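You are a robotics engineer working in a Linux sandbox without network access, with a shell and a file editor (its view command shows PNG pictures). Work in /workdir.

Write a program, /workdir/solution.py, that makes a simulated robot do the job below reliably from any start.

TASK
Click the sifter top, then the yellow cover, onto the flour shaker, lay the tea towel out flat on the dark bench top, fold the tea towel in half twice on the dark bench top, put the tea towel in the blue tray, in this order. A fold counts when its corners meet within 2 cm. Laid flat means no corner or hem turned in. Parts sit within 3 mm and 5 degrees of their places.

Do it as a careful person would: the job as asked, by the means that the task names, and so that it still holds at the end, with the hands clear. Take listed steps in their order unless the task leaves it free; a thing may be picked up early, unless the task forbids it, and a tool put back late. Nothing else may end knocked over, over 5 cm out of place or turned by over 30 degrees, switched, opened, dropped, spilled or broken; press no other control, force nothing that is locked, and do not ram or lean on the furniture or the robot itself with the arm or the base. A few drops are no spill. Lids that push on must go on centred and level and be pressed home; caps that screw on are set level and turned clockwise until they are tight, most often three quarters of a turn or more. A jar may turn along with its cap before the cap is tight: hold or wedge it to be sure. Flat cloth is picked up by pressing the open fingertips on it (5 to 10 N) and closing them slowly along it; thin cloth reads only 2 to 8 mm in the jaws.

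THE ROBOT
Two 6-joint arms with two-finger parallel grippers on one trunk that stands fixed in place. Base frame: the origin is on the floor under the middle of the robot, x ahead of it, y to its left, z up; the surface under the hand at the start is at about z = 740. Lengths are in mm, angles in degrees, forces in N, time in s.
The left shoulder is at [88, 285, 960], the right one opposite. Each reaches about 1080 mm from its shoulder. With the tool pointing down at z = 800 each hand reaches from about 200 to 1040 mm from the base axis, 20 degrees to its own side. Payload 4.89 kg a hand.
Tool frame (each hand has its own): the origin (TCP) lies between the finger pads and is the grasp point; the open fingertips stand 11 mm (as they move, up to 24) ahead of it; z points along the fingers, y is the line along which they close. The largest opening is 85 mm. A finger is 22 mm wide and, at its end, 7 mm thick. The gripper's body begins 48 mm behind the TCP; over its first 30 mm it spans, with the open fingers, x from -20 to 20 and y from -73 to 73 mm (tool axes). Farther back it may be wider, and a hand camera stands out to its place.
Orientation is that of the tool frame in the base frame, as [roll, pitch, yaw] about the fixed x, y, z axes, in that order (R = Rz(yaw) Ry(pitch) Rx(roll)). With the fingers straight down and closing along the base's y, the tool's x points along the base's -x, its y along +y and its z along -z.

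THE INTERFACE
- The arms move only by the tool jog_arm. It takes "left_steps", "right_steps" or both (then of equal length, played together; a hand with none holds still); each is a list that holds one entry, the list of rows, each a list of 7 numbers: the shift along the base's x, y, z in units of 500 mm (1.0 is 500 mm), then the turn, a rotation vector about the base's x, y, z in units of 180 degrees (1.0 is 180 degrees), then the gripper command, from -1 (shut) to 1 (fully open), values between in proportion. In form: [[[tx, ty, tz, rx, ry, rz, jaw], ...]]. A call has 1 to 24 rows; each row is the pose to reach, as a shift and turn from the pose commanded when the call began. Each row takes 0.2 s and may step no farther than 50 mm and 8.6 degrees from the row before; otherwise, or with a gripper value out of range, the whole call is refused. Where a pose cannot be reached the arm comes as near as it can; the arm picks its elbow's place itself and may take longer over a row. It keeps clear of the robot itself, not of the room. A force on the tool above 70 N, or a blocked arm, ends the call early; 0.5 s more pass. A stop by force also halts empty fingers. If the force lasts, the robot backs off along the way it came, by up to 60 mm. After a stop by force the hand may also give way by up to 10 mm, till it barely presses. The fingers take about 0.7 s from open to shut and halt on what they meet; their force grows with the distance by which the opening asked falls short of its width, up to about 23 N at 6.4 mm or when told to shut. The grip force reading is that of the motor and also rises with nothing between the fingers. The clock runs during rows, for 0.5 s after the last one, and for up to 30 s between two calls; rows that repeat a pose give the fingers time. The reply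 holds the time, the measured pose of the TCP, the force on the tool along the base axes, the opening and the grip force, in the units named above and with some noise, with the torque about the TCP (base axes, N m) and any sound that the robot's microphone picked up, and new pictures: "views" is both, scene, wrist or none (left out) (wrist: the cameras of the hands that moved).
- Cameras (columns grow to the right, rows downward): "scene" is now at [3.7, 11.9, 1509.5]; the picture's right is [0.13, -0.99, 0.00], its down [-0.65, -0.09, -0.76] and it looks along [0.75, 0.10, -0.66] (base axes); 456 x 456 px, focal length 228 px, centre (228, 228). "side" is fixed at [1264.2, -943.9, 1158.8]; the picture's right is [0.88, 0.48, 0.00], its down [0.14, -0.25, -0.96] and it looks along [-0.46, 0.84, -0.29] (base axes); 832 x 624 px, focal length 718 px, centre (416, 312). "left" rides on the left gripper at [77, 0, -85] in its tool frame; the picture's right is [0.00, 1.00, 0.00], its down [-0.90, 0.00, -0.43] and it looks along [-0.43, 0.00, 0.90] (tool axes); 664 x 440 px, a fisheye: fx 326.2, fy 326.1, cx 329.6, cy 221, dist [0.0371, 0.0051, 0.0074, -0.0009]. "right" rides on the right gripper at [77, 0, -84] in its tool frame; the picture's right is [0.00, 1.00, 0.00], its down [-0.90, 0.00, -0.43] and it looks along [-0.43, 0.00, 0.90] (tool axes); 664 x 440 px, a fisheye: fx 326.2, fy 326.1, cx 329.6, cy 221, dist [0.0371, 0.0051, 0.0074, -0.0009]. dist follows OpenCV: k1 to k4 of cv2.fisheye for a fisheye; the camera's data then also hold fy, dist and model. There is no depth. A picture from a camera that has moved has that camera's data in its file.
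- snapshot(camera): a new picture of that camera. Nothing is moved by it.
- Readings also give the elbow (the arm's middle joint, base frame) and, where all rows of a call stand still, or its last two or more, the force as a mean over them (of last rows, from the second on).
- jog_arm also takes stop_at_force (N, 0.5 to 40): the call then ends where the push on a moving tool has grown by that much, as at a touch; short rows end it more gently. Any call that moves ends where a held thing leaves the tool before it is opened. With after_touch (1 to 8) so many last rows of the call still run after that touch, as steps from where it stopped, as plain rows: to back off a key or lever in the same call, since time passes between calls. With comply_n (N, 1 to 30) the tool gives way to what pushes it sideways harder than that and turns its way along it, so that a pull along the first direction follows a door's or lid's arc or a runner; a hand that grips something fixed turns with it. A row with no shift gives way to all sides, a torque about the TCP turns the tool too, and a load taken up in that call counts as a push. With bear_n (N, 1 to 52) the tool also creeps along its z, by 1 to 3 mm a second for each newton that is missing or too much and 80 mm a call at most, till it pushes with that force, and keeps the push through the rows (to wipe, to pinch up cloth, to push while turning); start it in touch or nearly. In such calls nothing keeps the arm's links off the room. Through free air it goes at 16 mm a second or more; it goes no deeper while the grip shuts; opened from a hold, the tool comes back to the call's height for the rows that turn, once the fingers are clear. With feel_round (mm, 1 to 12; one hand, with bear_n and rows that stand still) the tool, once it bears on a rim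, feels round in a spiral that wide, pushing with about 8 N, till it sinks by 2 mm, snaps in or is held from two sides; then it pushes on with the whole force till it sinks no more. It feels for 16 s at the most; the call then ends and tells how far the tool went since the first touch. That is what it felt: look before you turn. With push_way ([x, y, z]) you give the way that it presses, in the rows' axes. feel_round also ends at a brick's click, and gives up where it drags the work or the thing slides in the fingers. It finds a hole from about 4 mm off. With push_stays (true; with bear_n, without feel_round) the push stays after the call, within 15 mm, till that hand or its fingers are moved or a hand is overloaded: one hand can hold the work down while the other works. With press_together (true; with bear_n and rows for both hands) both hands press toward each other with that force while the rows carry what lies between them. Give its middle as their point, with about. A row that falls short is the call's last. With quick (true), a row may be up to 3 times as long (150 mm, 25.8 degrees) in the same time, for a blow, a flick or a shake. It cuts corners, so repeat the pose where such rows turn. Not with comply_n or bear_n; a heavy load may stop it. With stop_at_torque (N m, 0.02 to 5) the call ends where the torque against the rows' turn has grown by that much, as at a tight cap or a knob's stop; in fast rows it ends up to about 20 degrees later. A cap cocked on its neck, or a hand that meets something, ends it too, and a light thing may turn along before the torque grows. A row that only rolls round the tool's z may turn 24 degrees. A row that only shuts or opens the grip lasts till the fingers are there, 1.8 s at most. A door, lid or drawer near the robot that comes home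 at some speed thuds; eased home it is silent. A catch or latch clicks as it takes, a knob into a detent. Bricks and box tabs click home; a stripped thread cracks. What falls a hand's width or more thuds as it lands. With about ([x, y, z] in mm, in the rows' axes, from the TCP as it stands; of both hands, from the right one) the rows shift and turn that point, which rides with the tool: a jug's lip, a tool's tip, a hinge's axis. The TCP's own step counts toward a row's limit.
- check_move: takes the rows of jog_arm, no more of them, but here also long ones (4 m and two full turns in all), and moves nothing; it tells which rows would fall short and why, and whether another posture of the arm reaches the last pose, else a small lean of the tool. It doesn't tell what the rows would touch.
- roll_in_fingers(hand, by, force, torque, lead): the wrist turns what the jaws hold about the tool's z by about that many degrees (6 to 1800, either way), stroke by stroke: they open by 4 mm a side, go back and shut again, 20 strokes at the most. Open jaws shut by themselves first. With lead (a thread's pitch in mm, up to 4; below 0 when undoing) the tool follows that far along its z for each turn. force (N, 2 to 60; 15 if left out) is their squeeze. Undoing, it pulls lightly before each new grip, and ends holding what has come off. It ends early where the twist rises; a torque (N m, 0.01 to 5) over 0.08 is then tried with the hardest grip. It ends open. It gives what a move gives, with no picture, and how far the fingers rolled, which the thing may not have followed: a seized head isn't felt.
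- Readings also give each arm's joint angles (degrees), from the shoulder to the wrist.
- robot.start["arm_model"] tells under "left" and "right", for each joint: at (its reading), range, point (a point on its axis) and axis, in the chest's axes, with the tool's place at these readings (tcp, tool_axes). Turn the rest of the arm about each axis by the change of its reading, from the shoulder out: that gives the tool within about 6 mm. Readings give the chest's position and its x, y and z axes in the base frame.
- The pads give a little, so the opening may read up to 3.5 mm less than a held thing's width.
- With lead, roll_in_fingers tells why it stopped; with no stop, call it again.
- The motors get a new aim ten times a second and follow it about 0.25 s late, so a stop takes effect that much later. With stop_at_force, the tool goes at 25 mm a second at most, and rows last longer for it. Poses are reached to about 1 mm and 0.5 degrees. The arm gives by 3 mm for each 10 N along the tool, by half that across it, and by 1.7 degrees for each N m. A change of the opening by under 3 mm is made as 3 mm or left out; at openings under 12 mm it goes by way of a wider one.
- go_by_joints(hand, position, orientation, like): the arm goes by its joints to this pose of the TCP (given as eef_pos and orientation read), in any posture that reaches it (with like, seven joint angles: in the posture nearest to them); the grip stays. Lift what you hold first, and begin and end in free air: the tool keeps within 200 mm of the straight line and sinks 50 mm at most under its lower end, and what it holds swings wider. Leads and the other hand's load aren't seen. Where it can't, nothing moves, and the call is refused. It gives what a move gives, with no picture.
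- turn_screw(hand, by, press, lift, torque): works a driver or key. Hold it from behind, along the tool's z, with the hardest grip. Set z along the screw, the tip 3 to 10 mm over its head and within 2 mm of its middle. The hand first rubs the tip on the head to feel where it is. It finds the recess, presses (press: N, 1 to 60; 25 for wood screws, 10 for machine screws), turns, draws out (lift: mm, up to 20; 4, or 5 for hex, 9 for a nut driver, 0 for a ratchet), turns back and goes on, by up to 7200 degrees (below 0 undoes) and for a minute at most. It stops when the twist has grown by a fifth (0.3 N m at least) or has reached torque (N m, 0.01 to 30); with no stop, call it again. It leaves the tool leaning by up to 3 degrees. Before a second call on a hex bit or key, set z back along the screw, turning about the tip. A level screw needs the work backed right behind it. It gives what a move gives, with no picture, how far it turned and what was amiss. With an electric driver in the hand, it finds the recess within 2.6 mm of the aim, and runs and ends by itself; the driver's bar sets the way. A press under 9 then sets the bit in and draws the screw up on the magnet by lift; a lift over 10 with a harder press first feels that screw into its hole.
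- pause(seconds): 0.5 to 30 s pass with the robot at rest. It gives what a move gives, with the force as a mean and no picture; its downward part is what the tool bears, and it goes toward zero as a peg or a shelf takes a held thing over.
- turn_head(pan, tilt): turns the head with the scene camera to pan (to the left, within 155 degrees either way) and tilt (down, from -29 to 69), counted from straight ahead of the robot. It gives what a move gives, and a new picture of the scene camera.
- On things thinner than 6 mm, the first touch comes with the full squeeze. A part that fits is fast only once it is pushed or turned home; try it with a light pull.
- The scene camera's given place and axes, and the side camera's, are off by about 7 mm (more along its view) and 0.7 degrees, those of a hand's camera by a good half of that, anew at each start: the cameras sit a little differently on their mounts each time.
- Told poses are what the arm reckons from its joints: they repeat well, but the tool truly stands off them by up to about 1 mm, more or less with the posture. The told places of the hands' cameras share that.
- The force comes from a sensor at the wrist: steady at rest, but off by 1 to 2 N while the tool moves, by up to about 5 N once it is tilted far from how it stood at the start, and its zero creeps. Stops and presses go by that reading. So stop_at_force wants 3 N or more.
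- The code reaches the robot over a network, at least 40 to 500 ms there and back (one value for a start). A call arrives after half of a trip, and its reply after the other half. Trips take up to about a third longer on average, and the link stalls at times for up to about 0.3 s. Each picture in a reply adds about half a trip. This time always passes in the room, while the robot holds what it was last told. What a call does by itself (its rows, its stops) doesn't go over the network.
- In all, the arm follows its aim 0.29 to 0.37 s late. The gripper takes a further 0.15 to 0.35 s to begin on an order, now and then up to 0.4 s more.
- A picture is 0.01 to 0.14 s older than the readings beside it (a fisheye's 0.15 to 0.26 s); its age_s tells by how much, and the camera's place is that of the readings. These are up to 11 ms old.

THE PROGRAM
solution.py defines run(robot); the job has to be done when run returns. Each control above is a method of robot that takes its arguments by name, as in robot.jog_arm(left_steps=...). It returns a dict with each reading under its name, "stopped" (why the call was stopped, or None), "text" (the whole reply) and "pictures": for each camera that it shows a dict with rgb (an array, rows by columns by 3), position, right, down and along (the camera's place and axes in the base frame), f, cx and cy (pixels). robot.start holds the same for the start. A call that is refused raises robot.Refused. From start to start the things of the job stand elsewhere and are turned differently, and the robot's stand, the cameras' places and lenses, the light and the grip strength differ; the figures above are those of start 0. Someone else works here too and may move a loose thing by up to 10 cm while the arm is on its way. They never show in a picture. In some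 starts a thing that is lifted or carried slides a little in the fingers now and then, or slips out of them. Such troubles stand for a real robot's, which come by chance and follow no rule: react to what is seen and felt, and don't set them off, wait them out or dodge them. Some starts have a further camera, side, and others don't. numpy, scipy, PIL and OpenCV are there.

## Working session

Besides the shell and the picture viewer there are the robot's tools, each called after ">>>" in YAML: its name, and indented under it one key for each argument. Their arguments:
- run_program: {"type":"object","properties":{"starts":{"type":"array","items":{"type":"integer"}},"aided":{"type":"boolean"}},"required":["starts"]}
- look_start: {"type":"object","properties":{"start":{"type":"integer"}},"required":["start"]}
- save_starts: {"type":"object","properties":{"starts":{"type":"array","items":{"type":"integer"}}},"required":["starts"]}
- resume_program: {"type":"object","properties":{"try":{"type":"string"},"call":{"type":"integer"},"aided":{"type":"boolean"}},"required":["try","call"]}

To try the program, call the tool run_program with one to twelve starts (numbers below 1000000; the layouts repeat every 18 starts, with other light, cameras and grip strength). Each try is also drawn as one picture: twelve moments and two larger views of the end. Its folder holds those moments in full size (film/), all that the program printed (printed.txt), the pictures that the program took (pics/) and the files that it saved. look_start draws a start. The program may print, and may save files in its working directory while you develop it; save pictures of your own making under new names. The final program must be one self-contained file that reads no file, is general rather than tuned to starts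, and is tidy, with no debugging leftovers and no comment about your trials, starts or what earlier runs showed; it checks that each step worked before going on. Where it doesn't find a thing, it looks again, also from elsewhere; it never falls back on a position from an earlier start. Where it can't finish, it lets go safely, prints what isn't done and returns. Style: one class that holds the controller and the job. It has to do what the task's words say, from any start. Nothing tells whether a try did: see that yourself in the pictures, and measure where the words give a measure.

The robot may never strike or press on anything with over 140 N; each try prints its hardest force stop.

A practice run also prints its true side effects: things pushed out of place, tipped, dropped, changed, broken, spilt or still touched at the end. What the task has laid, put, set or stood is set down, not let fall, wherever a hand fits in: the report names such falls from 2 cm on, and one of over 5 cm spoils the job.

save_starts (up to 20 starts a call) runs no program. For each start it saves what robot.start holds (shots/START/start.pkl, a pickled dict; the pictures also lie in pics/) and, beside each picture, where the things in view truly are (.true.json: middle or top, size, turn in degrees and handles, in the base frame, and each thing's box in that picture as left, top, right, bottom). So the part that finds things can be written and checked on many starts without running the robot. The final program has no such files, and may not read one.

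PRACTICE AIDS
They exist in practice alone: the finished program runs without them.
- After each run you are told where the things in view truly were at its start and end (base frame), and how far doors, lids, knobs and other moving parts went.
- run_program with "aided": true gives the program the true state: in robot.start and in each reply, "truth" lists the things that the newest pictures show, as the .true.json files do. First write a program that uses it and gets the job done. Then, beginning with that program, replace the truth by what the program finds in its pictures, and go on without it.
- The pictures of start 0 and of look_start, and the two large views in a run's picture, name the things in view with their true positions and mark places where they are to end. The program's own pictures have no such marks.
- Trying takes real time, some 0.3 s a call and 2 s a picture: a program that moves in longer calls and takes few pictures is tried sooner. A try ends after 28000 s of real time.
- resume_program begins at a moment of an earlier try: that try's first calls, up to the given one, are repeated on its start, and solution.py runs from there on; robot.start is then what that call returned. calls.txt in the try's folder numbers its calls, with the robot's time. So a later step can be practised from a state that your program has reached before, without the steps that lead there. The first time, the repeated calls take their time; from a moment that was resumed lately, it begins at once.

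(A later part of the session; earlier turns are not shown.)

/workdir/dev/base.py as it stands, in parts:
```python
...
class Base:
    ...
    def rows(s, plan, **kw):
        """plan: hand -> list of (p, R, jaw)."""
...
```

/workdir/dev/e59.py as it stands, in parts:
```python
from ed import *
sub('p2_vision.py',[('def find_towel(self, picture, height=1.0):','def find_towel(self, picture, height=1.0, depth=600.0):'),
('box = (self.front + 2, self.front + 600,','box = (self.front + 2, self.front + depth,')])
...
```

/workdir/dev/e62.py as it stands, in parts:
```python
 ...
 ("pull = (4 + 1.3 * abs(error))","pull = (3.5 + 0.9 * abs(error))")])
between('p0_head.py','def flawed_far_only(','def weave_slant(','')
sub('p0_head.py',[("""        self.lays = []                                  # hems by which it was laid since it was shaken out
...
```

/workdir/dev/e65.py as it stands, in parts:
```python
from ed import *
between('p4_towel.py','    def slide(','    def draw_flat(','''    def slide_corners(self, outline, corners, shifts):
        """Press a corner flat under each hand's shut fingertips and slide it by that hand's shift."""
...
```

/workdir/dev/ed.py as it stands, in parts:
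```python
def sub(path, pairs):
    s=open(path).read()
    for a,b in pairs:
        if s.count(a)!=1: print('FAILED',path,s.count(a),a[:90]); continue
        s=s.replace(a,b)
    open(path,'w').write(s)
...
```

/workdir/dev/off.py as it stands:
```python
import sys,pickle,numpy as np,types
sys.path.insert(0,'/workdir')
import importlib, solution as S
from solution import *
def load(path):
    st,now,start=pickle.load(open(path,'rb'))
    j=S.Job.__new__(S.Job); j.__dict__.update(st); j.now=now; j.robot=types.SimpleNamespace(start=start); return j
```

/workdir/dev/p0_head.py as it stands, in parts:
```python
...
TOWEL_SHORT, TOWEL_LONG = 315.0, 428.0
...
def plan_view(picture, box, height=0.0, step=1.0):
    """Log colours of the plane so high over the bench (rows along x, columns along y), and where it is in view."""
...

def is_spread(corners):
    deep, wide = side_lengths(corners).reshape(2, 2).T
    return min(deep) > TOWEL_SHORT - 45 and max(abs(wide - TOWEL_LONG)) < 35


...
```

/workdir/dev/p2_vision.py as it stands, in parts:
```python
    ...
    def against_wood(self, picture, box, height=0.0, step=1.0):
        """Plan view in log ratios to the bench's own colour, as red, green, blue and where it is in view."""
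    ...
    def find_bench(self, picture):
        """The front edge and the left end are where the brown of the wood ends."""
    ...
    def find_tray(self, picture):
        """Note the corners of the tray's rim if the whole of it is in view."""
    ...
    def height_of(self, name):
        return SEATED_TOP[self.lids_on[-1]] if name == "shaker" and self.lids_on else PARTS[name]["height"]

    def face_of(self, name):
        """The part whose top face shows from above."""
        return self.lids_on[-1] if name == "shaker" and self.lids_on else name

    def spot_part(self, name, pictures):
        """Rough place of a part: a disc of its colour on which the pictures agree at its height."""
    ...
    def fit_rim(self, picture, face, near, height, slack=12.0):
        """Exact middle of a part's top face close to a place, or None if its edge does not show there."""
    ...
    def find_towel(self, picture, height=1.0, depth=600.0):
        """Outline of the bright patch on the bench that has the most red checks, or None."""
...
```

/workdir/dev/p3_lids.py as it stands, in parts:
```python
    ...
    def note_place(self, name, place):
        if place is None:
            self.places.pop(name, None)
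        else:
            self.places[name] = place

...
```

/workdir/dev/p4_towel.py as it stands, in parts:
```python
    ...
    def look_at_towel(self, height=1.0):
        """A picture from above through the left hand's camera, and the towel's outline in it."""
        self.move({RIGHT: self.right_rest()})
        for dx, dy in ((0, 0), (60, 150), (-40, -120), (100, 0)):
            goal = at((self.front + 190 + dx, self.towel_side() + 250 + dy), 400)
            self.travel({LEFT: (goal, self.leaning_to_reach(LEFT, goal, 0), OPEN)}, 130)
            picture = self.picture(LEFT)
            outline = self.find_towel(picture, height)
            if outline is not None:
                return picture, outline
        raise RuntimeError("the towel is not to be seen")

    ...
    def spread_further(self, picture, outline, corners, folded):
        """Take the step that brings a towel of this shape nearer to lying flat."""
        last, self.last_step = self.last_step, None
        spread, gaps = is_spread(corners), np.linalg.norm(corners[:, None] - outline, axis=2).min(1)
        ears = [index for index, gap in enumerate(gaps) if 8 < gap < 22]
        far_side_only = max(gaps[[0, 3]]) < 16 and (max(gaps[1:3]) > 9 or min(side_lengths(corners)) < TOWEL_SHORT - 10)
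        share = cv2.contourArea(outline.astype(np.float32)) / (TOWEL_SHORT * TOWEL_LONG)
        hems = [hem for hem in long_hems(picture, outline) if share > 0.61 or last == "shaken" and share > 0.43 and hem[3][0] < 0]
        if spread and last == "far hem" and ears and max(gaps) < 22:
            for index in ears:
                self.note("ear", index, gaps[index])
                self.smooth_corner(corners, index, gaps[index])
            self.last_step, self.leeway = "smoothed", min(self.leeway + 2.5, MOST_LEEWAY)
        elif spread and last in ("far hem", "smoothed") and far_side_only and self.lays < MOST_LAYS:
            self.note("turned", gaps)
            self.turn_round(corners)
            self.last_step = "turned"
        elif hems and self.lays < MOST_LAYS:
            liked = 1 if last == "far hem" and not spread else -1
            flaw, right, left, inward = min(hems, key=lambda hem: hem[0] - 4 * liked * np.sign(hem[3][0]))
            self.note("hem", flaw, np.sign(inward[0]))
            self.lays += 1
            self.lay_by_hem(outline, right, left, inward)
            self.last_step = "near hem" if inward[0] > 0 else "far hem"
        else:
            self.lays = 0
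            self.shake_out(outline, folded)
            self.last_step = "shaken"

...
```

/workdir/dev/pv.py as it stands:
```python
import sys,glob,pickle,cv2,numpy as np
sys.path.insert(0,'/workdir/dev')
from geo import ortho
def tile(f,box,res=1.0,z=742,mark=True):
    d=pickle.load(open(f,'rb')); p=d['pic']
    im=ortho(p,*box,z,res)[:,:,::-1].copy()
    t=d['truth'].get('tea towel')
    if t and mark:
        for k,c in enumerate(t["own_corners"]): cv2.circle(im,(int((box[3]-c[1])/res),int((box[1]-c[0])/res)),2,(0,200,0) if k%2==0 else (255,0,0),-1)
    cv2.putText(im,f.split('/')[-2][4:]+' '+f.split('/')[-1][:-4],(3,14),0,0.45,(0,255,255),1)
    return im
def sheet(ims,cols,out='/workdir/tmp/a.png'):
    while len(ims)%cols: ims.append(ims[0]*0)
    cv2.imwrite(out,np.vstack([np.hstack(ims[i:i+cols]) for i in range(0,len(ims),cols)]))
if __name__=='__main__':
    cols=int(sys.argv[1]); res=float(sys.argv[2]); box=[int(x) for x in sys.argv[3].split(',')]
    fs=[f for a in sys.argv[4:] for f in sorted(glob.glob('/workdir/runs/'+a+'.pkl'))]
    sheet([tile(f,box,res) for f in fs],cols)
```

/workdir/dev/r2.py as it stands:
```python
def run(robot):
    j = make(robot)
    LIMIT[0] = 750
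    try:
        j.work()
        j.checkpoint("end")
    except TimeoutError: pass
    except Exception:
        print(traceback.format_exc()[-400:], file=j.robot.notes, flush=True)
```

View /workdir/tmp/a.png

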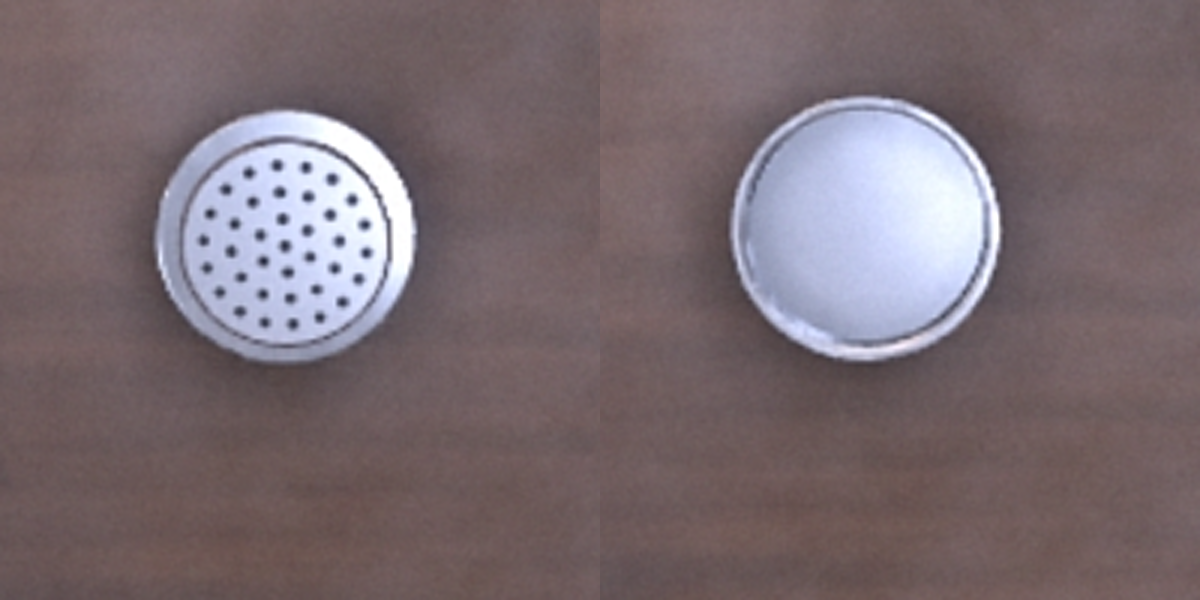

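```bash
cd /workdir/dev; python3 pv.py 5 2.2 560,1080,-150,650 '067_start55/*look_at_towel' '067_start55/*_trail'; ls /workdir/runs/067_start55/*.pkl | wc -l; cat /workdir/runs/067_start55/notes.txt | cut -c1-150
```

```text
42
CHECKPOINT stage0 call 8 t=12 real 29
CHECKPOINT stage1 call 37 t=77 real 132
CHECKPOINT stage2 call 55 t=114 real 182
CHECKPOINT stage3 call 67 t=138 real 223
look #70 t144 None [13,20,13,20] 6 0 | open 0.19 top 74 gaps [91, 103, 126, 171, 211, 250]
pinch #75 t156 [0,25] 
the jaws caught no cloth #75 t156 
look #80 t164 None [111,181,102,166] 25 -46 | open 0.19 top 74 gaps [91, 103, 126, 171, 211, 250]
pinch #85 t178 [41,31] 
trail #91 t195 391 | open 0.37 top 46
pinch #99 t220 [27,29] 
trail #105 t237 373 | open 0.32 top 36
slack #110 t257 [61,4] 
pinch #111 t259 [44,32] 
again #111 t259 
pinch #118 t281 [37,32] 
stretch #122 t287 144 True 353 
look #132 t312 None [190,390,540,340] 207 175 | open 0.51 top 36 gaps [136, 147, 336, 388, 419, 426]
stopped in row 5 (left hand): the held thing left the tool; the commanded pose is now the measured one #137 t325 
look #144 t337 None [8,15,8,15] 6 0 | open 0.51 top 36 gaps [139, 146, 336, 389, 419, 426]
pinch #149 t354 [0,15] 
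the jaws caught no cloth #149 t354 
look #154 t362 None [341,2,98,440] 216 122 | open 0.55 top 37 gaps [150, 158, 337, 393, 415, 415]
pinch #159 t375 [17,32] 
trail #165 t392 373 | open 0.29 top 50
pinch #173 t419 [24,32] 
trail #179 t436 437 | open 0.58 top 39
pinch #184 t453 [0,17] 
the jaws caught no cloth #184 t453 
look #189 t464 None [275,225,288,603] 144 34 | open 0.60 top 39 gaps [95, 234, 243, 299, 319, 414]
pinch #194 t478 [92,30] 
trail #201 t497 429 | open 0.31 top 45
pinch #209 t517 [27,29] 
trail #215 t534 374 | open 0.47 top 38
pinch #220 t547 [24,32] 
stretch #224 t554 131 True 381 
look #234 t579 None [7,11,7,11] 3 0 | open 0.70 top 39 sides [290 296 106 352]
pinch #239 t593 [27,32] 
trail #245 t610 391 | open 0.37 top 39
pinch #253 t636 [24,32] 
trail #259 t653 410 | open 0.40 top 36
pinch #264 t666 [31,32] 
again #264 t666 
pinch #271 t682 [27,32] 
stretch #275 t690 103 True 430 
look #285 t714 None [241,217,247,487] 23 12 | open 0.54 top 25 gaps [164, 251, 272, 350, 405, 455]
hem #285 t714 5 -1 
pinch #290 t732 [88,30] [24,31] 
stretch #292 t734 4 False 363 
laid #303 t760 433 | open 0.96 top 21 sides [301 429 289 409]
look #312 t780 None [313,437,316,434] 9 -6 | open 0.98 top 16 sides [311 433 307 420]
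```

View /workdir/tmp/a.png

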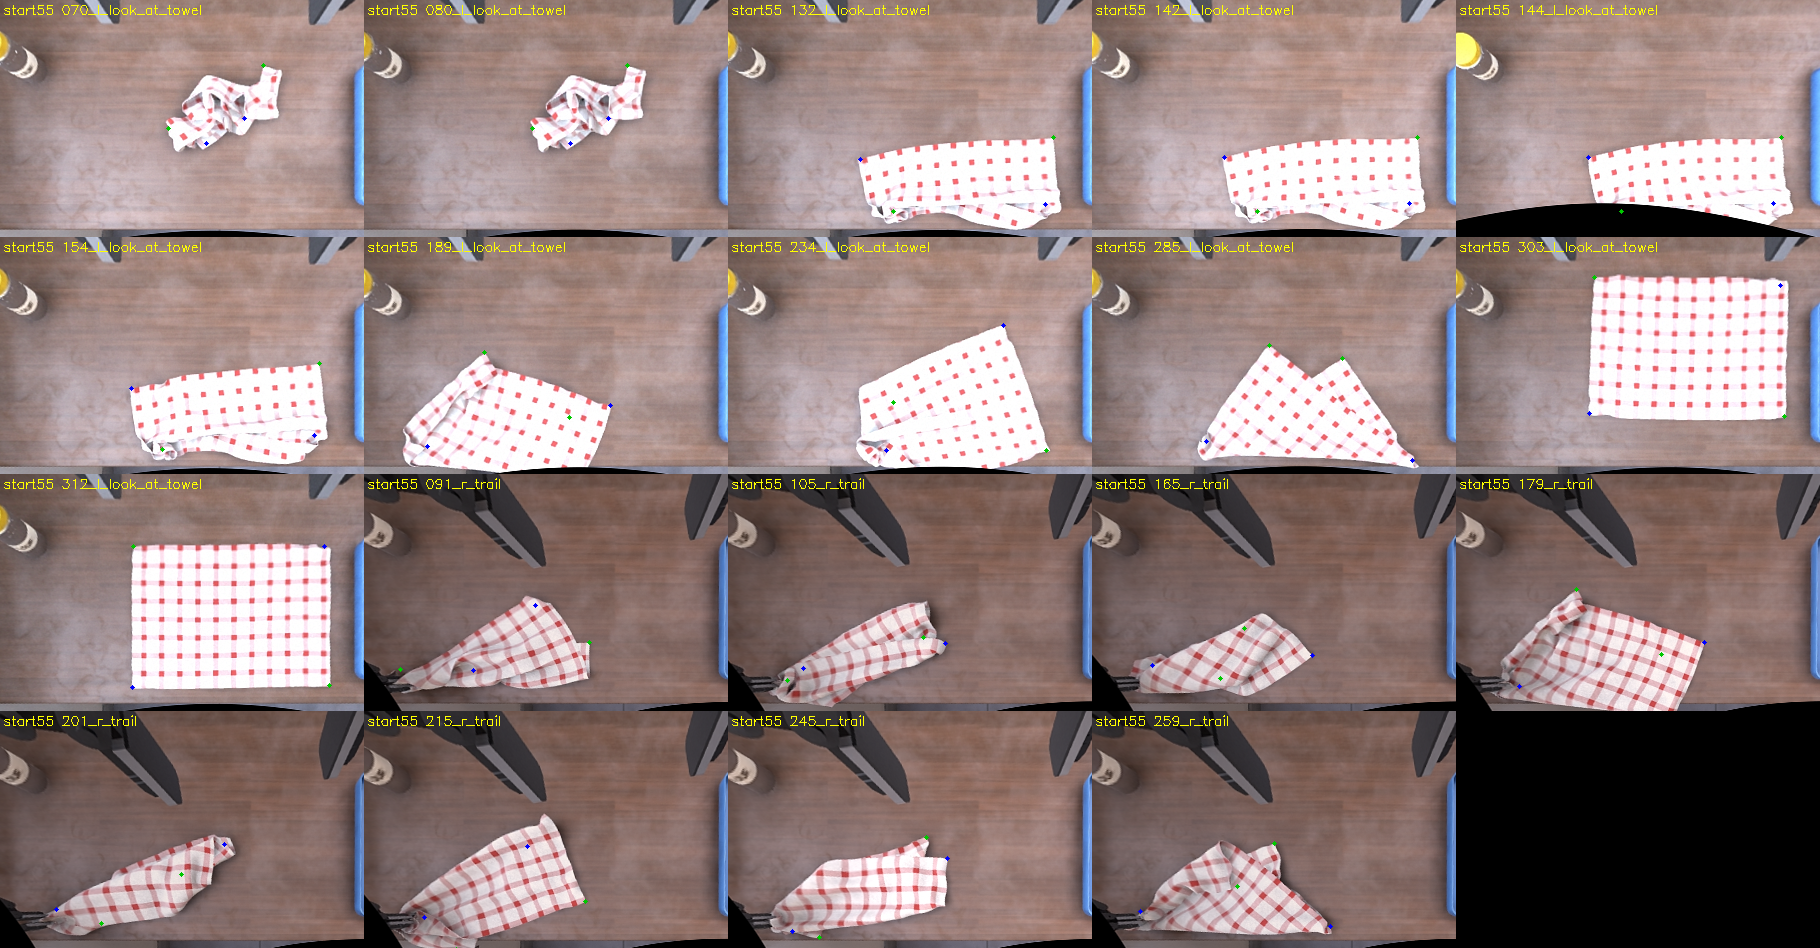

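```bash
cd /workdir/dev; cat > /tmp/t4.py <<'EOF'
import sys; sys.path.insert(0,'/workdir/dev')
from off import *
import glob
ims=[]
for f in ['067_start55/070_l_look_at_towel','067_start55/132_l_look_at_towel','067_start55/234_l_look_at_towel','067_start55/312_l_look_at_towel']:
    d=pickle.load(open('/workdir/runs/'+f+'.pkl','rb')); j=load('/workdir/runs/'+f.split('/')[0]+'/cp_stage3.pkl'); p=d['pic']
    box = (j.front + 2, j.front + 600, j.tray[:, 1].min() - 60, j.left_end - 8)
    red, green, blue, seen = j.against_wood(p, box, 1, 1.5)
    col,_=plan_view(p,box,1,1.5)
    print(f,'wood',np.exp(col[100,100]-[red[100,100],green[100,100],blue[100,100]])-5)
    bright = np.maximum(red, 0.8 * blue) + 0.4 * (red - green).clip(0)
    o=j.find_towel(p); im=cv2.applyColorMap((bright.clip(0,1)*255).astype(np.uint8),cv2.COLORMAP_TURBO)
    cv2.polylines(im,[((o-[box[0],box[2]])/1.5)[:,::-1].astype(np.int32)],True,(255,255,255),1)
    ims.append(im[::-1,::-1]); print(np.percentile(bright[seen],[50,90,95,99]).round(2).tolist())
cv2.imwrite('/workdir/tmp/a.png',np.vstack([np.hstack(ims[:2]),np.hstack(ims[2:])]))
EOF
python3 /tmp/t4.py
```

```text
067_start55/070_l_look_at_towel wood [168.5 141.3 135.6]
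[0.1, 0.49, 0.49, 0.49]
067_start55/132_l_look_at_towel wood [160.  134.1 128.4]
[0.12, 0.53, 0.53, 0.53]
067_start55/234_l_look_at_towel wood [163.6 137.4 130.9]
[0.14, 0.52, 0.52, 0.52]
067_start55/312_l_look_at_towel wood [138.1 116.  110.9]
[0.2, 0.65, 0.65, 0.67]
```

View /workdir/tmp/a.png

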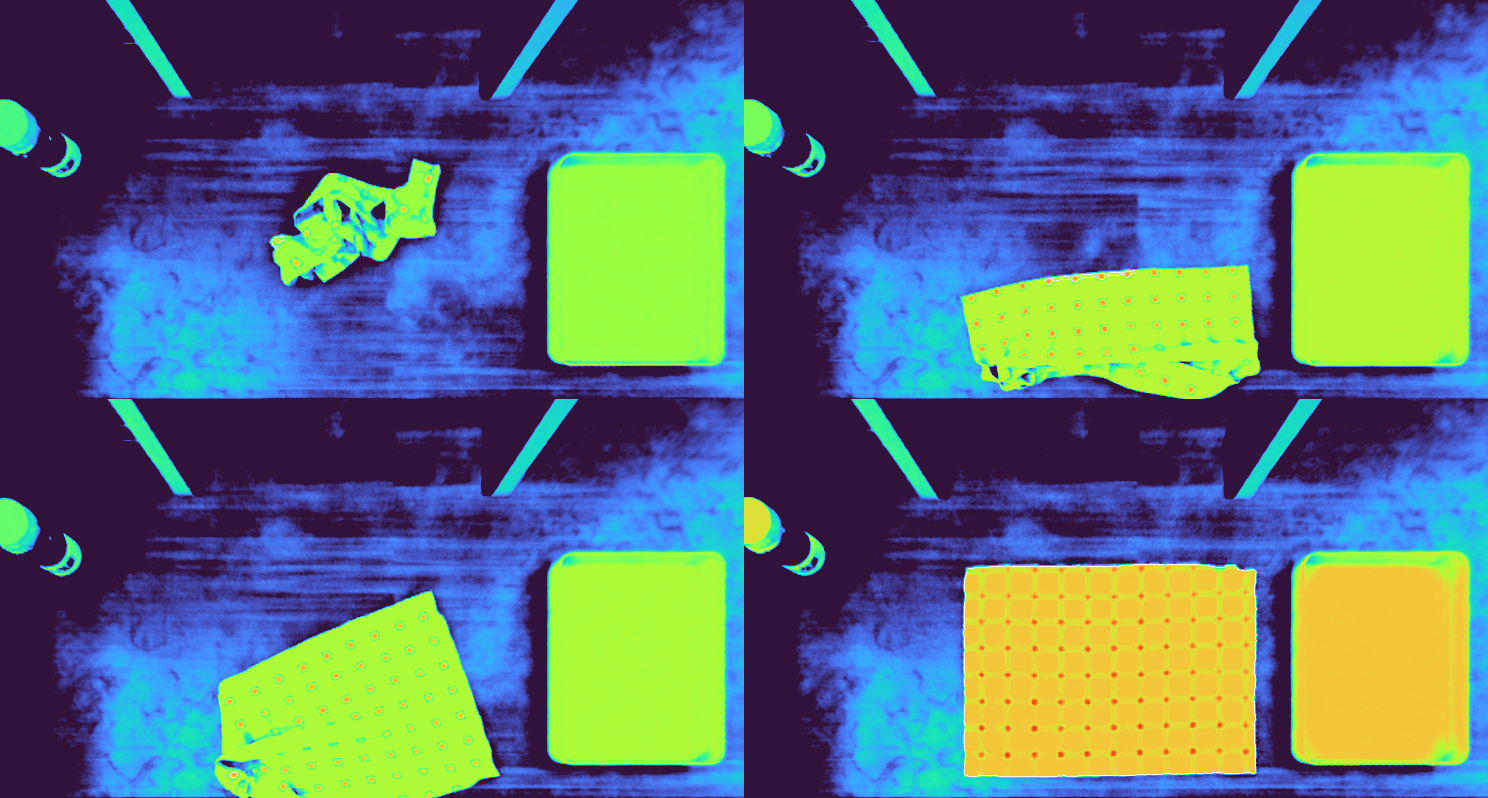

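```bash
cd /workdir/dev; cat > /tmp/t5.py <<'EOF'
import sys; sys.path.insert(0,'/workdir/dev')
from off import *
import glob,os
def wood(p):
    colours, seen = plan_view(p, (600, 1100, -380, 680), step=6.0); colours = colours[seen]
    warmth, redness = colours[:, 0] - colours[:, 2], colours[:, 0] - colours[:, 1]
    brown = colours[(warmth > 0.02) & (warmth < 0.5) & (redness > 0.04) & (redness < 0.35)]
    return (np.exp(np.median(brown[brown[:, 1] <= np.percentile(brown[:, 1], 70)], axis=0))-5).astype(int), len(brown)/len(colours)
seen=set(); rows=[]
for d in sorted(glob.glob('/workdir/runs/0*_start*'),reverse=True):
    s=int(d.split('start')[1])
    if s in seen or not os.path.exists(d+'/008_l_survey.pkl'): continue
    try:
        r=[wood(pickle.load(open(f'{d}/{n}_survey.pkl','rb'))['pic']) for n in ('008_l','006_r')]
    except Exception as e: continue
    seen.add(s); rows.append((r[0][0][0],s,d[-12:],r[0][0].tolist(),r[1][0].tolist(),round(r[0][1],2),round(r[1][1],2)))
for r in sorted(rows): print(r[2:])
EOF
python3 /tmp/t5.py; cut -c1-200 /workdir/runs/067_start55/log.txt | sed -n 9,37p
```

```text
('/067_start57', [104, 89, 88], [123, 104, 104], 0.75, 0.64)
('s/017_start5', [105, 89, 87], [97, 80, 80], 0.77, 0.56)
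('s/017_start2', [111, 93, 90], [117, 97, 96], 0.78, 0.62)
('/017_start10', [111, 93, 93], [99, 84, 85], 0.76, 0.43)
('/067_start59', [112, 93, 90], [95, 81, 81], 0.8, 0.55)
('/060_start47', [116, 91, 88], [104, 84, 82], 0.79, 0.74)
('s/017_start9', [117, 97, 97], [98, 82, 77], 0.75, 0.69)
('/038_start25', [117, 99, 96], [113, 99, 97], 0.79, 0.39)
('/038_start31', [117, 97, 92], [111, 95, 95], 0.76, 0.47)
('s/016_start1', [118, 99, 94], [99, 84, 82], 0.8, 0.56)
('/011_start14', [118, 98, 102], [128, 108, 108], 0.66, 0.49)
('/038_start21', [118, 99, 97], [114, 91, 88], 0.8, 0.77)
('/038_start27', [118, 97, 94], [107, 89, 89], 0.78, 0.67)
('/060_start38', [118, 97, 94], [119, 101, 98], 0.78, 0.54)
('/067_start54', [118, 100, 98], [107, 91, 91], 0.76, 0.55)
('/017_start13', [119, 104, 104], [109, 94, 92], 0.64, 0.44)
('/038_start23', [120, 99, 97], [110, 96, 94], 0.8, 0.48)
('/038_start35', [120, 104, 103], [97, 80, 77], 0.71, 0.67)
('/060_start37', [120, 99, 94], [116, 97, 95], 0.8, 0.56)
('/060_start49', [120, 102, 98], [103, 86, 83], 0.76, 0.62)
('/017_start12', [122, 102, 99], [94, 80, 79], 0.79, 0.5)
('/016_start15', [122, 103, 103], [112, 91, 91], 0.71, 0.61)
('/060_start40', [122, 102, 101], [110, 89, 88], 0.76, 0.7)
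('s/017_start3', [123, 103, 100], [120, 96, 91], 0.79, 0.77)
('/017_start11', [123, 99, 94], [100, 88, 88], 0.79, 0.32)
('/060_start41', [125, 102, 100], [119, 100, 99], 0.81, 0.68)
('/060_start42', [125, 105, 102], [113, 96, 95], 0.76, 0.54)
('/067_start63', [125, 110, 107], [111, 96, 94], 0.7, 0.57)
('/067_start44', [126, 107, 106], [116, 98, 97], 0.74, 0.52)
('s/017_start0', [127, 107, 105], [93, 79, 77], 0.77, 0.56)
('s/017_start6', [127, 106, 106], [109, 91, 88], 0.74, 0.67)
('s/017_start7', [127, 110, 108], [121, 102, 100], 0.75, 0.71)
('/060_start50', [127, 106, 103], [110, 94, 92], 0.77, 0.54)
('/067_start56', [127, 105, 103], [118, 97, 95], 0.77, 0.62)
('/038_start30', [129, 102, 97], [113, 94, 91], 0.83, 0.61)
('/038_start22', [130, 96, 86], [117, 99, 97], 0.79, 0.53)
('/060_start52', [131, 111, 110], [104, 90, 90], 0.74, 0.46)
('/067_start64', [131, 110, 106], [99, 82, 80], 0.81, 0.64)
('/038_start34', [132, 111, 109], [125, 105, 104], 0.75, 0.62)
('/067_start60', [133, 112, 109], [109, 92, 89], 0.77, 0.62)
('s/017_start8', [134, 116, 115], [106, 91, 90], 0.71, 0.52)
('/067_start61', [134, 111, 112], [98, 81, 79], 0.79, 0.71)
('/067_start62', [136, 114, 112], [105, 89, 88], 0.76, 0.58)
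('/038_start19', [138, 114, 109], [105, 90, 87], 0.8, 0.52)
('/060_start39', [138, 113, 108], [100, 84, 81], 0.81, 0.66)
('s/016_start4', [139, 116, 114], [107, 91, 90], 0.77, 0.48)
('/067_start58', [142, 119, 116], [99, 89, 88], 0.77, 0.28)
('/038_start33', [143, 118, 116], [107, 90, 90], 0.76, 0.49)
('/060_start51', [143, 116, 112], [92, 80, 79], 0.78, 0.45)
('/016_start17', [144, 114, 106], [101, 84, 82], 0.81, 0.68)
('/038_start32', [161, 140, 140], [112, 96, 98], 0.66, 0.47)
('/067_start55', [163, 137, 131], [107, 85, 80], 0.79, 0.77)
9 t=19.0 take_part>locate>travel {} | l [744.4, 619.7, 895.1] F[-0.7, -1.2, -0.9] w85.3 g0.1 
10 snapshot {'camera': 'left'} locate>picture>picture
11 t=23.4 click_on>take_part>travel {} | l [697.8, 618.3, 839.5] F[0.0, -0.4, 0.9] w78.5 g0.1 
12 snapshot {'camera': 'left'} take_part>picture>picture
13 t=28.1 <lambda>>click_on>take_part {'stop_at_force': 8} | l [698.1, 618.9, 775.6] F[-0.2, -0.4, 3.2] w78.9 g0.8 ["stopped in row 7 (left hand): the force on the tool changed by as much as was asked
14 t=31.8 take_part>locate>travel {} | l [736.2, 622.7, 897.8] F[0.0, -0.5, -0.2] w78.5 g0.1 
15 snapshot {'camera': 'left'} locate>picture>picture
16 t=35.4 locate>search_parts>travel {} | l [740.0, 449.8, 1080.1] F[-1.0, 0.1, -0.2] w78.5 g0.0 
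17 snapshot {'camera': 'left'} search_parts>picture>picture
18 t=38.7 locate>search_parts>travel {} | l [740.3, 269.2, 1080.1] F[-0.4, 0.8, -0.6] w78.5 g0.0 
19 snapshot {'camera': 'left'} search_parts>picture>picture
20 t=43.0 take_part>locate>travel {} | l [794.1, 606.4, 895.3] F[-1.0, -0.2, -0.8] w78.5 g0.0 
21 snapshot {'camera': 'left'} locate>picture>picture
22 t=47.4 click_on>take_part>travel {} | l [748.8, 604.9, 839.6] F[-0.3, 0.9, 0.3] w78.5 g0.1 
23 snapshot {'camera': 'left'} take_part>picture>picture
24 t=52.3 <lambda>>click_on>take_part {'stop_at_force': 8} | l [747.6, 605.7, 764.0] F[-0.7, -0.5, 0.8] w78.5 g0.0 
25 t=54.8 click_on>take_part>set_jaws {} | l [747.5, 605.6, 764.0] F[-0.9, -0.3, 0.8] w58.8 g31.9 
26 t=56.5 <lambda>>click_on>seat_lid {} | l [747.2, 605.8, 894.4] F[0.3, -0.5, -0.8] w58.8 g31.8 
27 t=59.2 seat_lid>locate>travel {} | l [851.3, 443.0, 911.9] F[-0.3, 0.3, -0.1] w58.8 g32.0 
28 snapshot {'camera': 'left'} locate>picture>picture
29 t=61.7 <lambda>>click_on>seat_lid {} | l [828.6, 398.3, 876.7] F[-0.5, 0.4, -0.6] w58.8 g31.7 
30 t=64.4 <lambda>>click_on>seat_lid {'stop_at_force': 5} | l [828.8, 398.6, 845.1] F[0.4, -0.8, 1.8] w58.8 g31.9 ["stopped in row 8 (left hand): the force on the tool changed by as much as was asked;
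31 t=66.1 click_on>seat_lid>press {'bear_n': 17, 'push_way': [0, 0, -1]} | l [828.8, 398.1, 843.7] F[0.5, 0.1, 14.9] w58.8 g31.4 ['heard: snap']
32 t=68.6 click_on>let_go>set_jaws {} | l [828.8, 398.2, 843.7] F[0.4, -0.4, 0.2] w78.9 g0.0 
33 t=70.1 <lambda>>click_on>press_home {} | l [827.3, 397.0, 889.5] F[0.4, 0.1, -0.9] w78.9 g0.2 
34 t=72.2 click_on>press_home>set_jaws {} | l [827.3, 397.2, 889.8] F[0.0, -0.3, -0.7] w0.0 g24.5 
35 t=74.5 <lambda>>click_on>press_home {'stop_at_force': 5} | l [827.1, 397.4, 868.1] F[-1.2, -0.3, 1.7] w0.0 g24.3 ["stopped in row 7 (left hand): the force on the tool changed by as much as was aske
36 t=76.1 click_on>press_home>press {'bear_n': 30, 'push_way': [0, 0, -1]} | l [827.6, 396.9, 867.8] F[-6.2, 1.0, 27.7] w0.0 g21.8 
37 t=77.4 <lambda>>click_on>press_home {} | l [827.0, 397.3, 887.4] F[-0.4, 0.0, 0.3] w0.0 g24.9 
```

```bash
cd /workdir/dev; cat > /tmp/e4.py <<'EOF'
from ed import *
sub('p2_vision.py', [('''        bright = np.maximum(red, 0.8 * blue) + 0.4 * (red - green).clip(0)
''','''        overexposed = plan_view(picture, box, height, step)[0].min(-1) > np.log(240)
        bright = np.maximum(red, 0.8 * blue) + 0.4 * (red - green).clip(0) + 0.3 * overexposed
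''')])
sub('p4_towel.py', [('''            if outline is not None:
                return picture, outline
        raise RuntimeError("the towel is not to be seen")''','''            if outline is not None and share_shown(outline) > 0.08:
                return picture, outline
        raise RuntimeError("the towel is not to be seen")'''),
('''        share = cv2.contourArea(outline.astype(np.float32)) / (TOWEL_SHORT * TOWEL_LONG)
''','''        share = share_shown(outline)
''')])
sub('p0_head.py', [('def is_spread(corners):','''def share_shown(outline):
    """Area within an outline as a share of the flat towel's."""
    return cv2.contourArea(outline.astype(np.float32)) / (TOWEL_SHORT * TOWEL_LONG)


def is_spread(corners):''')])
EOF
PYTHONPATH=. python3 /tmp/e4.py; ./mk.sh p0_head.py p1_motion.py p2_vision.py p3_lids.py p4_towel.py p5_job.py devwrap.py r2.py
cat > gain.py <<'EOF'
import sys; sys.path.insert(0,'/workdir/dev')
from off import *
import glob,os
def wood(p):
    colours, seen = plan_view(p, (600, 1100, -380, 680), step=6.0); colours = colours[seen]
    warmth, redness = colours[:, 0] - colours[:, 2], colours[:, 0] - colours[:, 1]
    brown = colours[(warmth > 0.02) & (warmth < 0.5) & (redness > 0.04) & (redness < 0.35)]
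    return (np.exp(np.median(brown[brown[:, 1] <= np.percentile(brown[:, 1], 70)], axis=0))-5)
def gained(p,g): return dict(p,rgb=np.clip(p['rgb']*g,0,255).astype(np.uint8))
def P(f): return pickle.load(open(f,'rb'))
if __name__=='__main__':
  for run in sys.argv[1:]:
    d='/workdir/runs/'+run; w=wood(P(d+'/008_l_survey.pkl')['pic'])[0]
    j=load(d+'/cp_stage0.pkl'); ref=dict(j.places); tray=j.tray.copy(); fr=(j.front,j.left_end)
    for target in (w,165,180,195):
        if target<w: continue
        g=target/w; out=[]
        pics=[gained(P(d+f'/{n}_survey.pkl')['pic'],g) for n in ('002_l','008_l','006_r')]
        j.find_bench(pics[0]); out.append('bench %d,%d'%(j.front-fr[0],j.left_end-fr[1])); j.front,j.left_end=fr
        ok=j.find_tray(pics[2]); out.append('tray %s'%(int(np.abs(j.tray.mean(0)-tray.mean(0)).max()) if ok else None)); j.tray=tray
        j.places={}
        for n in ('cover','shaker','sifter'):
            p=j.spot_part(n,pics[:2]); j.note_place(n,p); out.append('%s %s'%(n[:2],None if p is None else int(np.linalg.norm(p-ref[n]))))
        fits=[]
        for f in sorted(glob.glob(d+'/*_l_locate.pkl')+glob.glob(d+'/*_l_take_part.pkl')):
            D=P(f); k=load(d+'/cp_stage0.pkl'); k.__dict__.update(D['state']); 
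            if not k.places: continue
            n=min(k.places,key=lambda n:np.linalg.norm((k.places[n]-D['pose'][0]+[45*('locate' in f),0,0])[:2]))
            a=k.fit_rim(D['pic'],k.face_of(n),k.places[n],k.height_of(n),15.); b=k.fit_rim(gained(D['pic'],g),k.face_of(n),k.places[n],k.height_of(n),15.)
            if a is not None: fits.append(k.face_of(n)[:2]+('X' if b is None else '%.1f'%np.linalg.norm(a-b)))
        tw=[]
        for f in sorted(glob.glob(d+'/*look_at_towel.pkl')):
            D=P(f); a=j.find_towel(D['pic']); b=j.find_towel(gained(D['pic'],g))
            if a is None: continue
            if b is None: tw.append('X'); continue
            from scipy.spatial import cKDTree as K
            tw.append('%d'%max(K(a).query(b)[0].max(),K(b).query(a)[0].max()) if g>1 else '%.2f/%.2f'%(share_shown(a),D['truth']['tea towel']['lies_open']))
        print(run[-7:],int(target),*out,'|',*fits,'|',*tw)
EOF
python3 gain.py 067_start55 067_start54 067_start58 067_start60 067_start62 067_start57
```

```text
ok
start55 163 bench 3,-11 tray 0 co 8 sh 6 si 10 | si0.0 si0.0 si0.0 si0.0 sh0.0 co0.0 co0.0 si0.0 co0.0 co0.0 co0.0 | 0.16/0.19 0.15/0.19 0.52/0.51 0.52/0.51 0.46/0.51 0.56/0.55 0.57/0.60 0.68/0.70 0.54/0.54 0.99/0.96 1.01/0.98
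start55 165 bench 3,-11 tray 0 co 8 sh 6 si 10 | si0.0 si0.0 si0.0 si0.0 sh0.0 co0.0 co0.0 si0.0 co0.0 co0.0 co0.0 | 3 49 1 3 1 1 2 1 1 1 1
start55 180 bench 3,-11 tray 0 co 8 sh 6 si 10 | si0.2 si0.0 si0.2 si0.0 sh0.0 co0.0 co0.2 si0.0 co0.0 co0.0 co0.2 | 42 49 13 5 2 6 3 57 2 1 1
start55 195 bench 3,-11 tray 0 co None sh 6 si 10 | si0.2 si0.0 si0.2 si0.0 sh0.0 co0.0 co0.4 si0.2 co0.0 co0.0 co0.0 | 50 50 13 12 11 6 2 57 24 1 1
start54 118 bench -5,-6 tray 1 co 8 sh 5 si 4 | si0.0 si0.0 sh0.0 co0.0 co0.0 si0.0 co0.0 co0.0 co0.0 co0.0 co0.0 co0.0 co0.0 | 0.20/0.20 0.48/0.49 0.91/0.87 1.01/1.00 0.50/0.51 0.26/0.26
start54 165 bench -5,-6 tray 1 co 8 sh 5 si 6 | si0.2 si0.0 sh0.3 co0.0 co0.2 si0.2 co0.3 co0.0 co0.6 co0.6 co0.7 co0.2 co0.0 | 1 10 3 1 1 1
start54 180 bench -5,-6 tray 1 co 8 sh 5 si 427 | si0.2 si0.0 sh0.3 co0.0 co0.2 si0.2 co0.3 co0.0 co0.6 co0.7 co0.9 co0.2 co0.0 | 1 14 4 3 1 1
start54 195 bench -5,-6 tray 0 co 8 sh 5 si 427 | siX siX sh0.3 co0.2 co0.4 si0.4 co0.3 co0.3 coX co0.9 co0.9 co0.3 co0.0 | 2 49 156 108 3 3
start58 142 bench -1,-4 tray 5 co 2 sh 4 si 2 | si0.0 si0.0 si0.0 sh0.0 co0.0 co0.0 si0.0 co0.0 | 0.15/0.17 0.56/0.58 0.45/0.46 0.41/0.42 0.47/0.48 0.31/0.31 0.59/0.58 0.85/0.84 1.00/1.00 1.01/1.00 0.98/0.97 0.92/0.90 1.02/1.00 0.51/0.50 0.26/0.26
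start58 165 bench -1,-4 tray 5 co 4 sh 2 si 2 | si0.0 si0.0 si0.0 sh0.0 co0.2 co0.2 si0.0 co0.2 | 7 1 1 1 2 1 1 6 10 1 1 4 1 1 1
start58 180 bench -1,-4 tray 5 co None sh 2 si 4 | si0.2 si0.0 si0.0 sh0.0 co0.2 co0.4 si0.0 co0.2 | 13 1 1 1 3 3 1 10 13 1 1 2 1 6 1
start58 195 bench -1,-4 tray 5 co None sh 2 si None | si0.2 si0.2 si0.0 sh0.0 co0.3 co0.4 si0.0 co0.3 | 34 2 1 17 27 4 1 15 10 1 1 10 1 6 1
start60 133 bench 2,-3 tray 4 co 0 sh 0 si 2 | si0.0 si0.0 sh0.0 co0.0 co0.0 si0.0 co0.0 co0.0 co0.0 co0.0 co0.0 co0.0 co0.0 | 0.10/0.19 0.54/0.53 0.69/0.74 0.97/0.95 0.90/0.89 0.99/0.97 1.02/1.00 0.50/0.50 0.26/0.25
start60 165 bench 2,-3 tray 5 co 0 sh 0 si 2 | si0.2 si0.0 sh0.0 co0.2 co0.4 si0.2 co0.0 co0.0 co0.0 co0.4 co0.4 co0.2 co0.0 | 122 1 77 1 1 4 2 1 1
start60 180 bench 2,-3 tray 4 co 0 sh 0 si None | si0.3 si0.2 sh0.0 co0.0 co0.4 si0.2 co0.2 co0.0 coX co0.4 co0.4 co0.2 co0.2 | 122 6 77 1 1 6 3 4 1
start60 195 bench 2,-3 tray 5 co 0 sh 0 si None | si0.3 si0.2 sh0.0 co0.0 co0.2 si0.2 co0.4 co0.2 coX co0.2 co0.4 co0.2 co0.3 | 122 54 78 10 2 7 82 4 3
start62 136 bench -6,-6 tray 4 co 10 sh 10 si 11 | si0.0 si0.0 sh0.0 co0.0 co0.0 si0.0 co0.0 co0.0 co0.0 co0.0 co0.0 co0.0 co0.0 | 0.05/0.19 0.12/0.16 0.56/0.59 0.93/0.90 1.01/1.00 0.50/0.50 0.26/0.26
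start62 165 bench -6,-6 tray 4 co 10 sh 10 si 11 | si0.0 si0.0 sh0.0 co0.0 co0.2 si0.3 co0.0 co0.0 co0.2 co0.3 co0.3 co0.3 co0.0 | 20 60 1 1 1 1 1
start62 180 bench -6,-6 tray 4 co 10 sh 10 si 10 | si0.2 si0.0 sh0.2 co0.0 co0.2 si0.3 co0.0 co0.0 co0.4 co0.2 co0.2 co0.0 co0.0 | 20 60 1 1 1 6 1
start62 195 bench -6,-6 tray 4 co 10 sh 10 si 10 | si0.2 si0.0 sh0.3 co0.2 co0.4 si0.3 co0.0 co0.0 co0.2 co0.3 co0.3 co0.3 co0.0 | 168 61 1 2 1 6 7
start57 104 bench 4,-5 tray 0 co 5 sh 5 si 5 | si0.0 si0.0 sh0.0 co0.0 co0.0 si0.0 co0.0 co0.0 co0.0 co0.0 co0.0 co0.0 co0.0 | 0.18/0.19 0.46/0.46 0.89/0.85 0.99/0.99 1.00/1.00 1.01/0.99 0.51/0.51 0.26/0.26
start57 165 bench 4,-5 tray 1 co 7 sh 5 si 5 | si0.0 si0.0 sh0.4 co0.2 co0.3 si0.3 co0.0 co0.2 co0.4 co0.4 co0.3 co0.2 co0.0 | 10 3 1 1 2 1 6 1
start57 180 bench 4,-5 tray 2 co None sh 544 si None | si0.0 siX sh0.4 co0.2 co0.6 si0.3 co0.2 co0.2 co0.4 co0.6 co0.4 co0.4 co0.0 | 10 13 1 1 9 1 6 1
start57 195 bench 4,-5 tray 1 co None sh 544 si None | si0.2 siX sh0.4 co0.2 co0.6 si0.2 co0.2 co0.6 coX co0.8 co0.6 co0.4 co0.0 | 10 76 10 1 162 3 123 1
```

```bash
cd /workdir/dev; cat > ol.py <<'EOF'
import sys; sys.path.insert(0,'/workdir/dev')
from off import *
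import glob
from pv import tile,sheet
cols=int(sys.argv[1]); res=float(sys.argv[2]); box=[int(x) for x in sys.argv[3].split(',')]
ims=[]
for f in [f for a in sys.argv[4:] for f in sorted(glob.glob('/workdir/runs/'+a+'.pkl'))]:
    d=pickle.load(open(f,'rb')); j=load(f.rsplit('/',1)[0]+'/cp_stage0.pkl'); im=tile(f,box,res)
    o=j.find_towel(d['pic'],5.0 if 'trail' in f else 1.0)
    if o is not None: cv2.polylines(im,[np.c_[(box[3]-o[:,1])/res,(box[1]-o[:,0])/res].astype(np.int32)],True,(0,255,0),1)
    ims.append(im)
sheet(ims,cols)
EOF
python3 ol.py 3 1.3 560,1100,-150,600 '067_start62/059*' '067_start62/106*' '067_start60/059*' '067_start60/124*' '067_start58/053*' '067_start56/059*'
```

```text
(no output)
```

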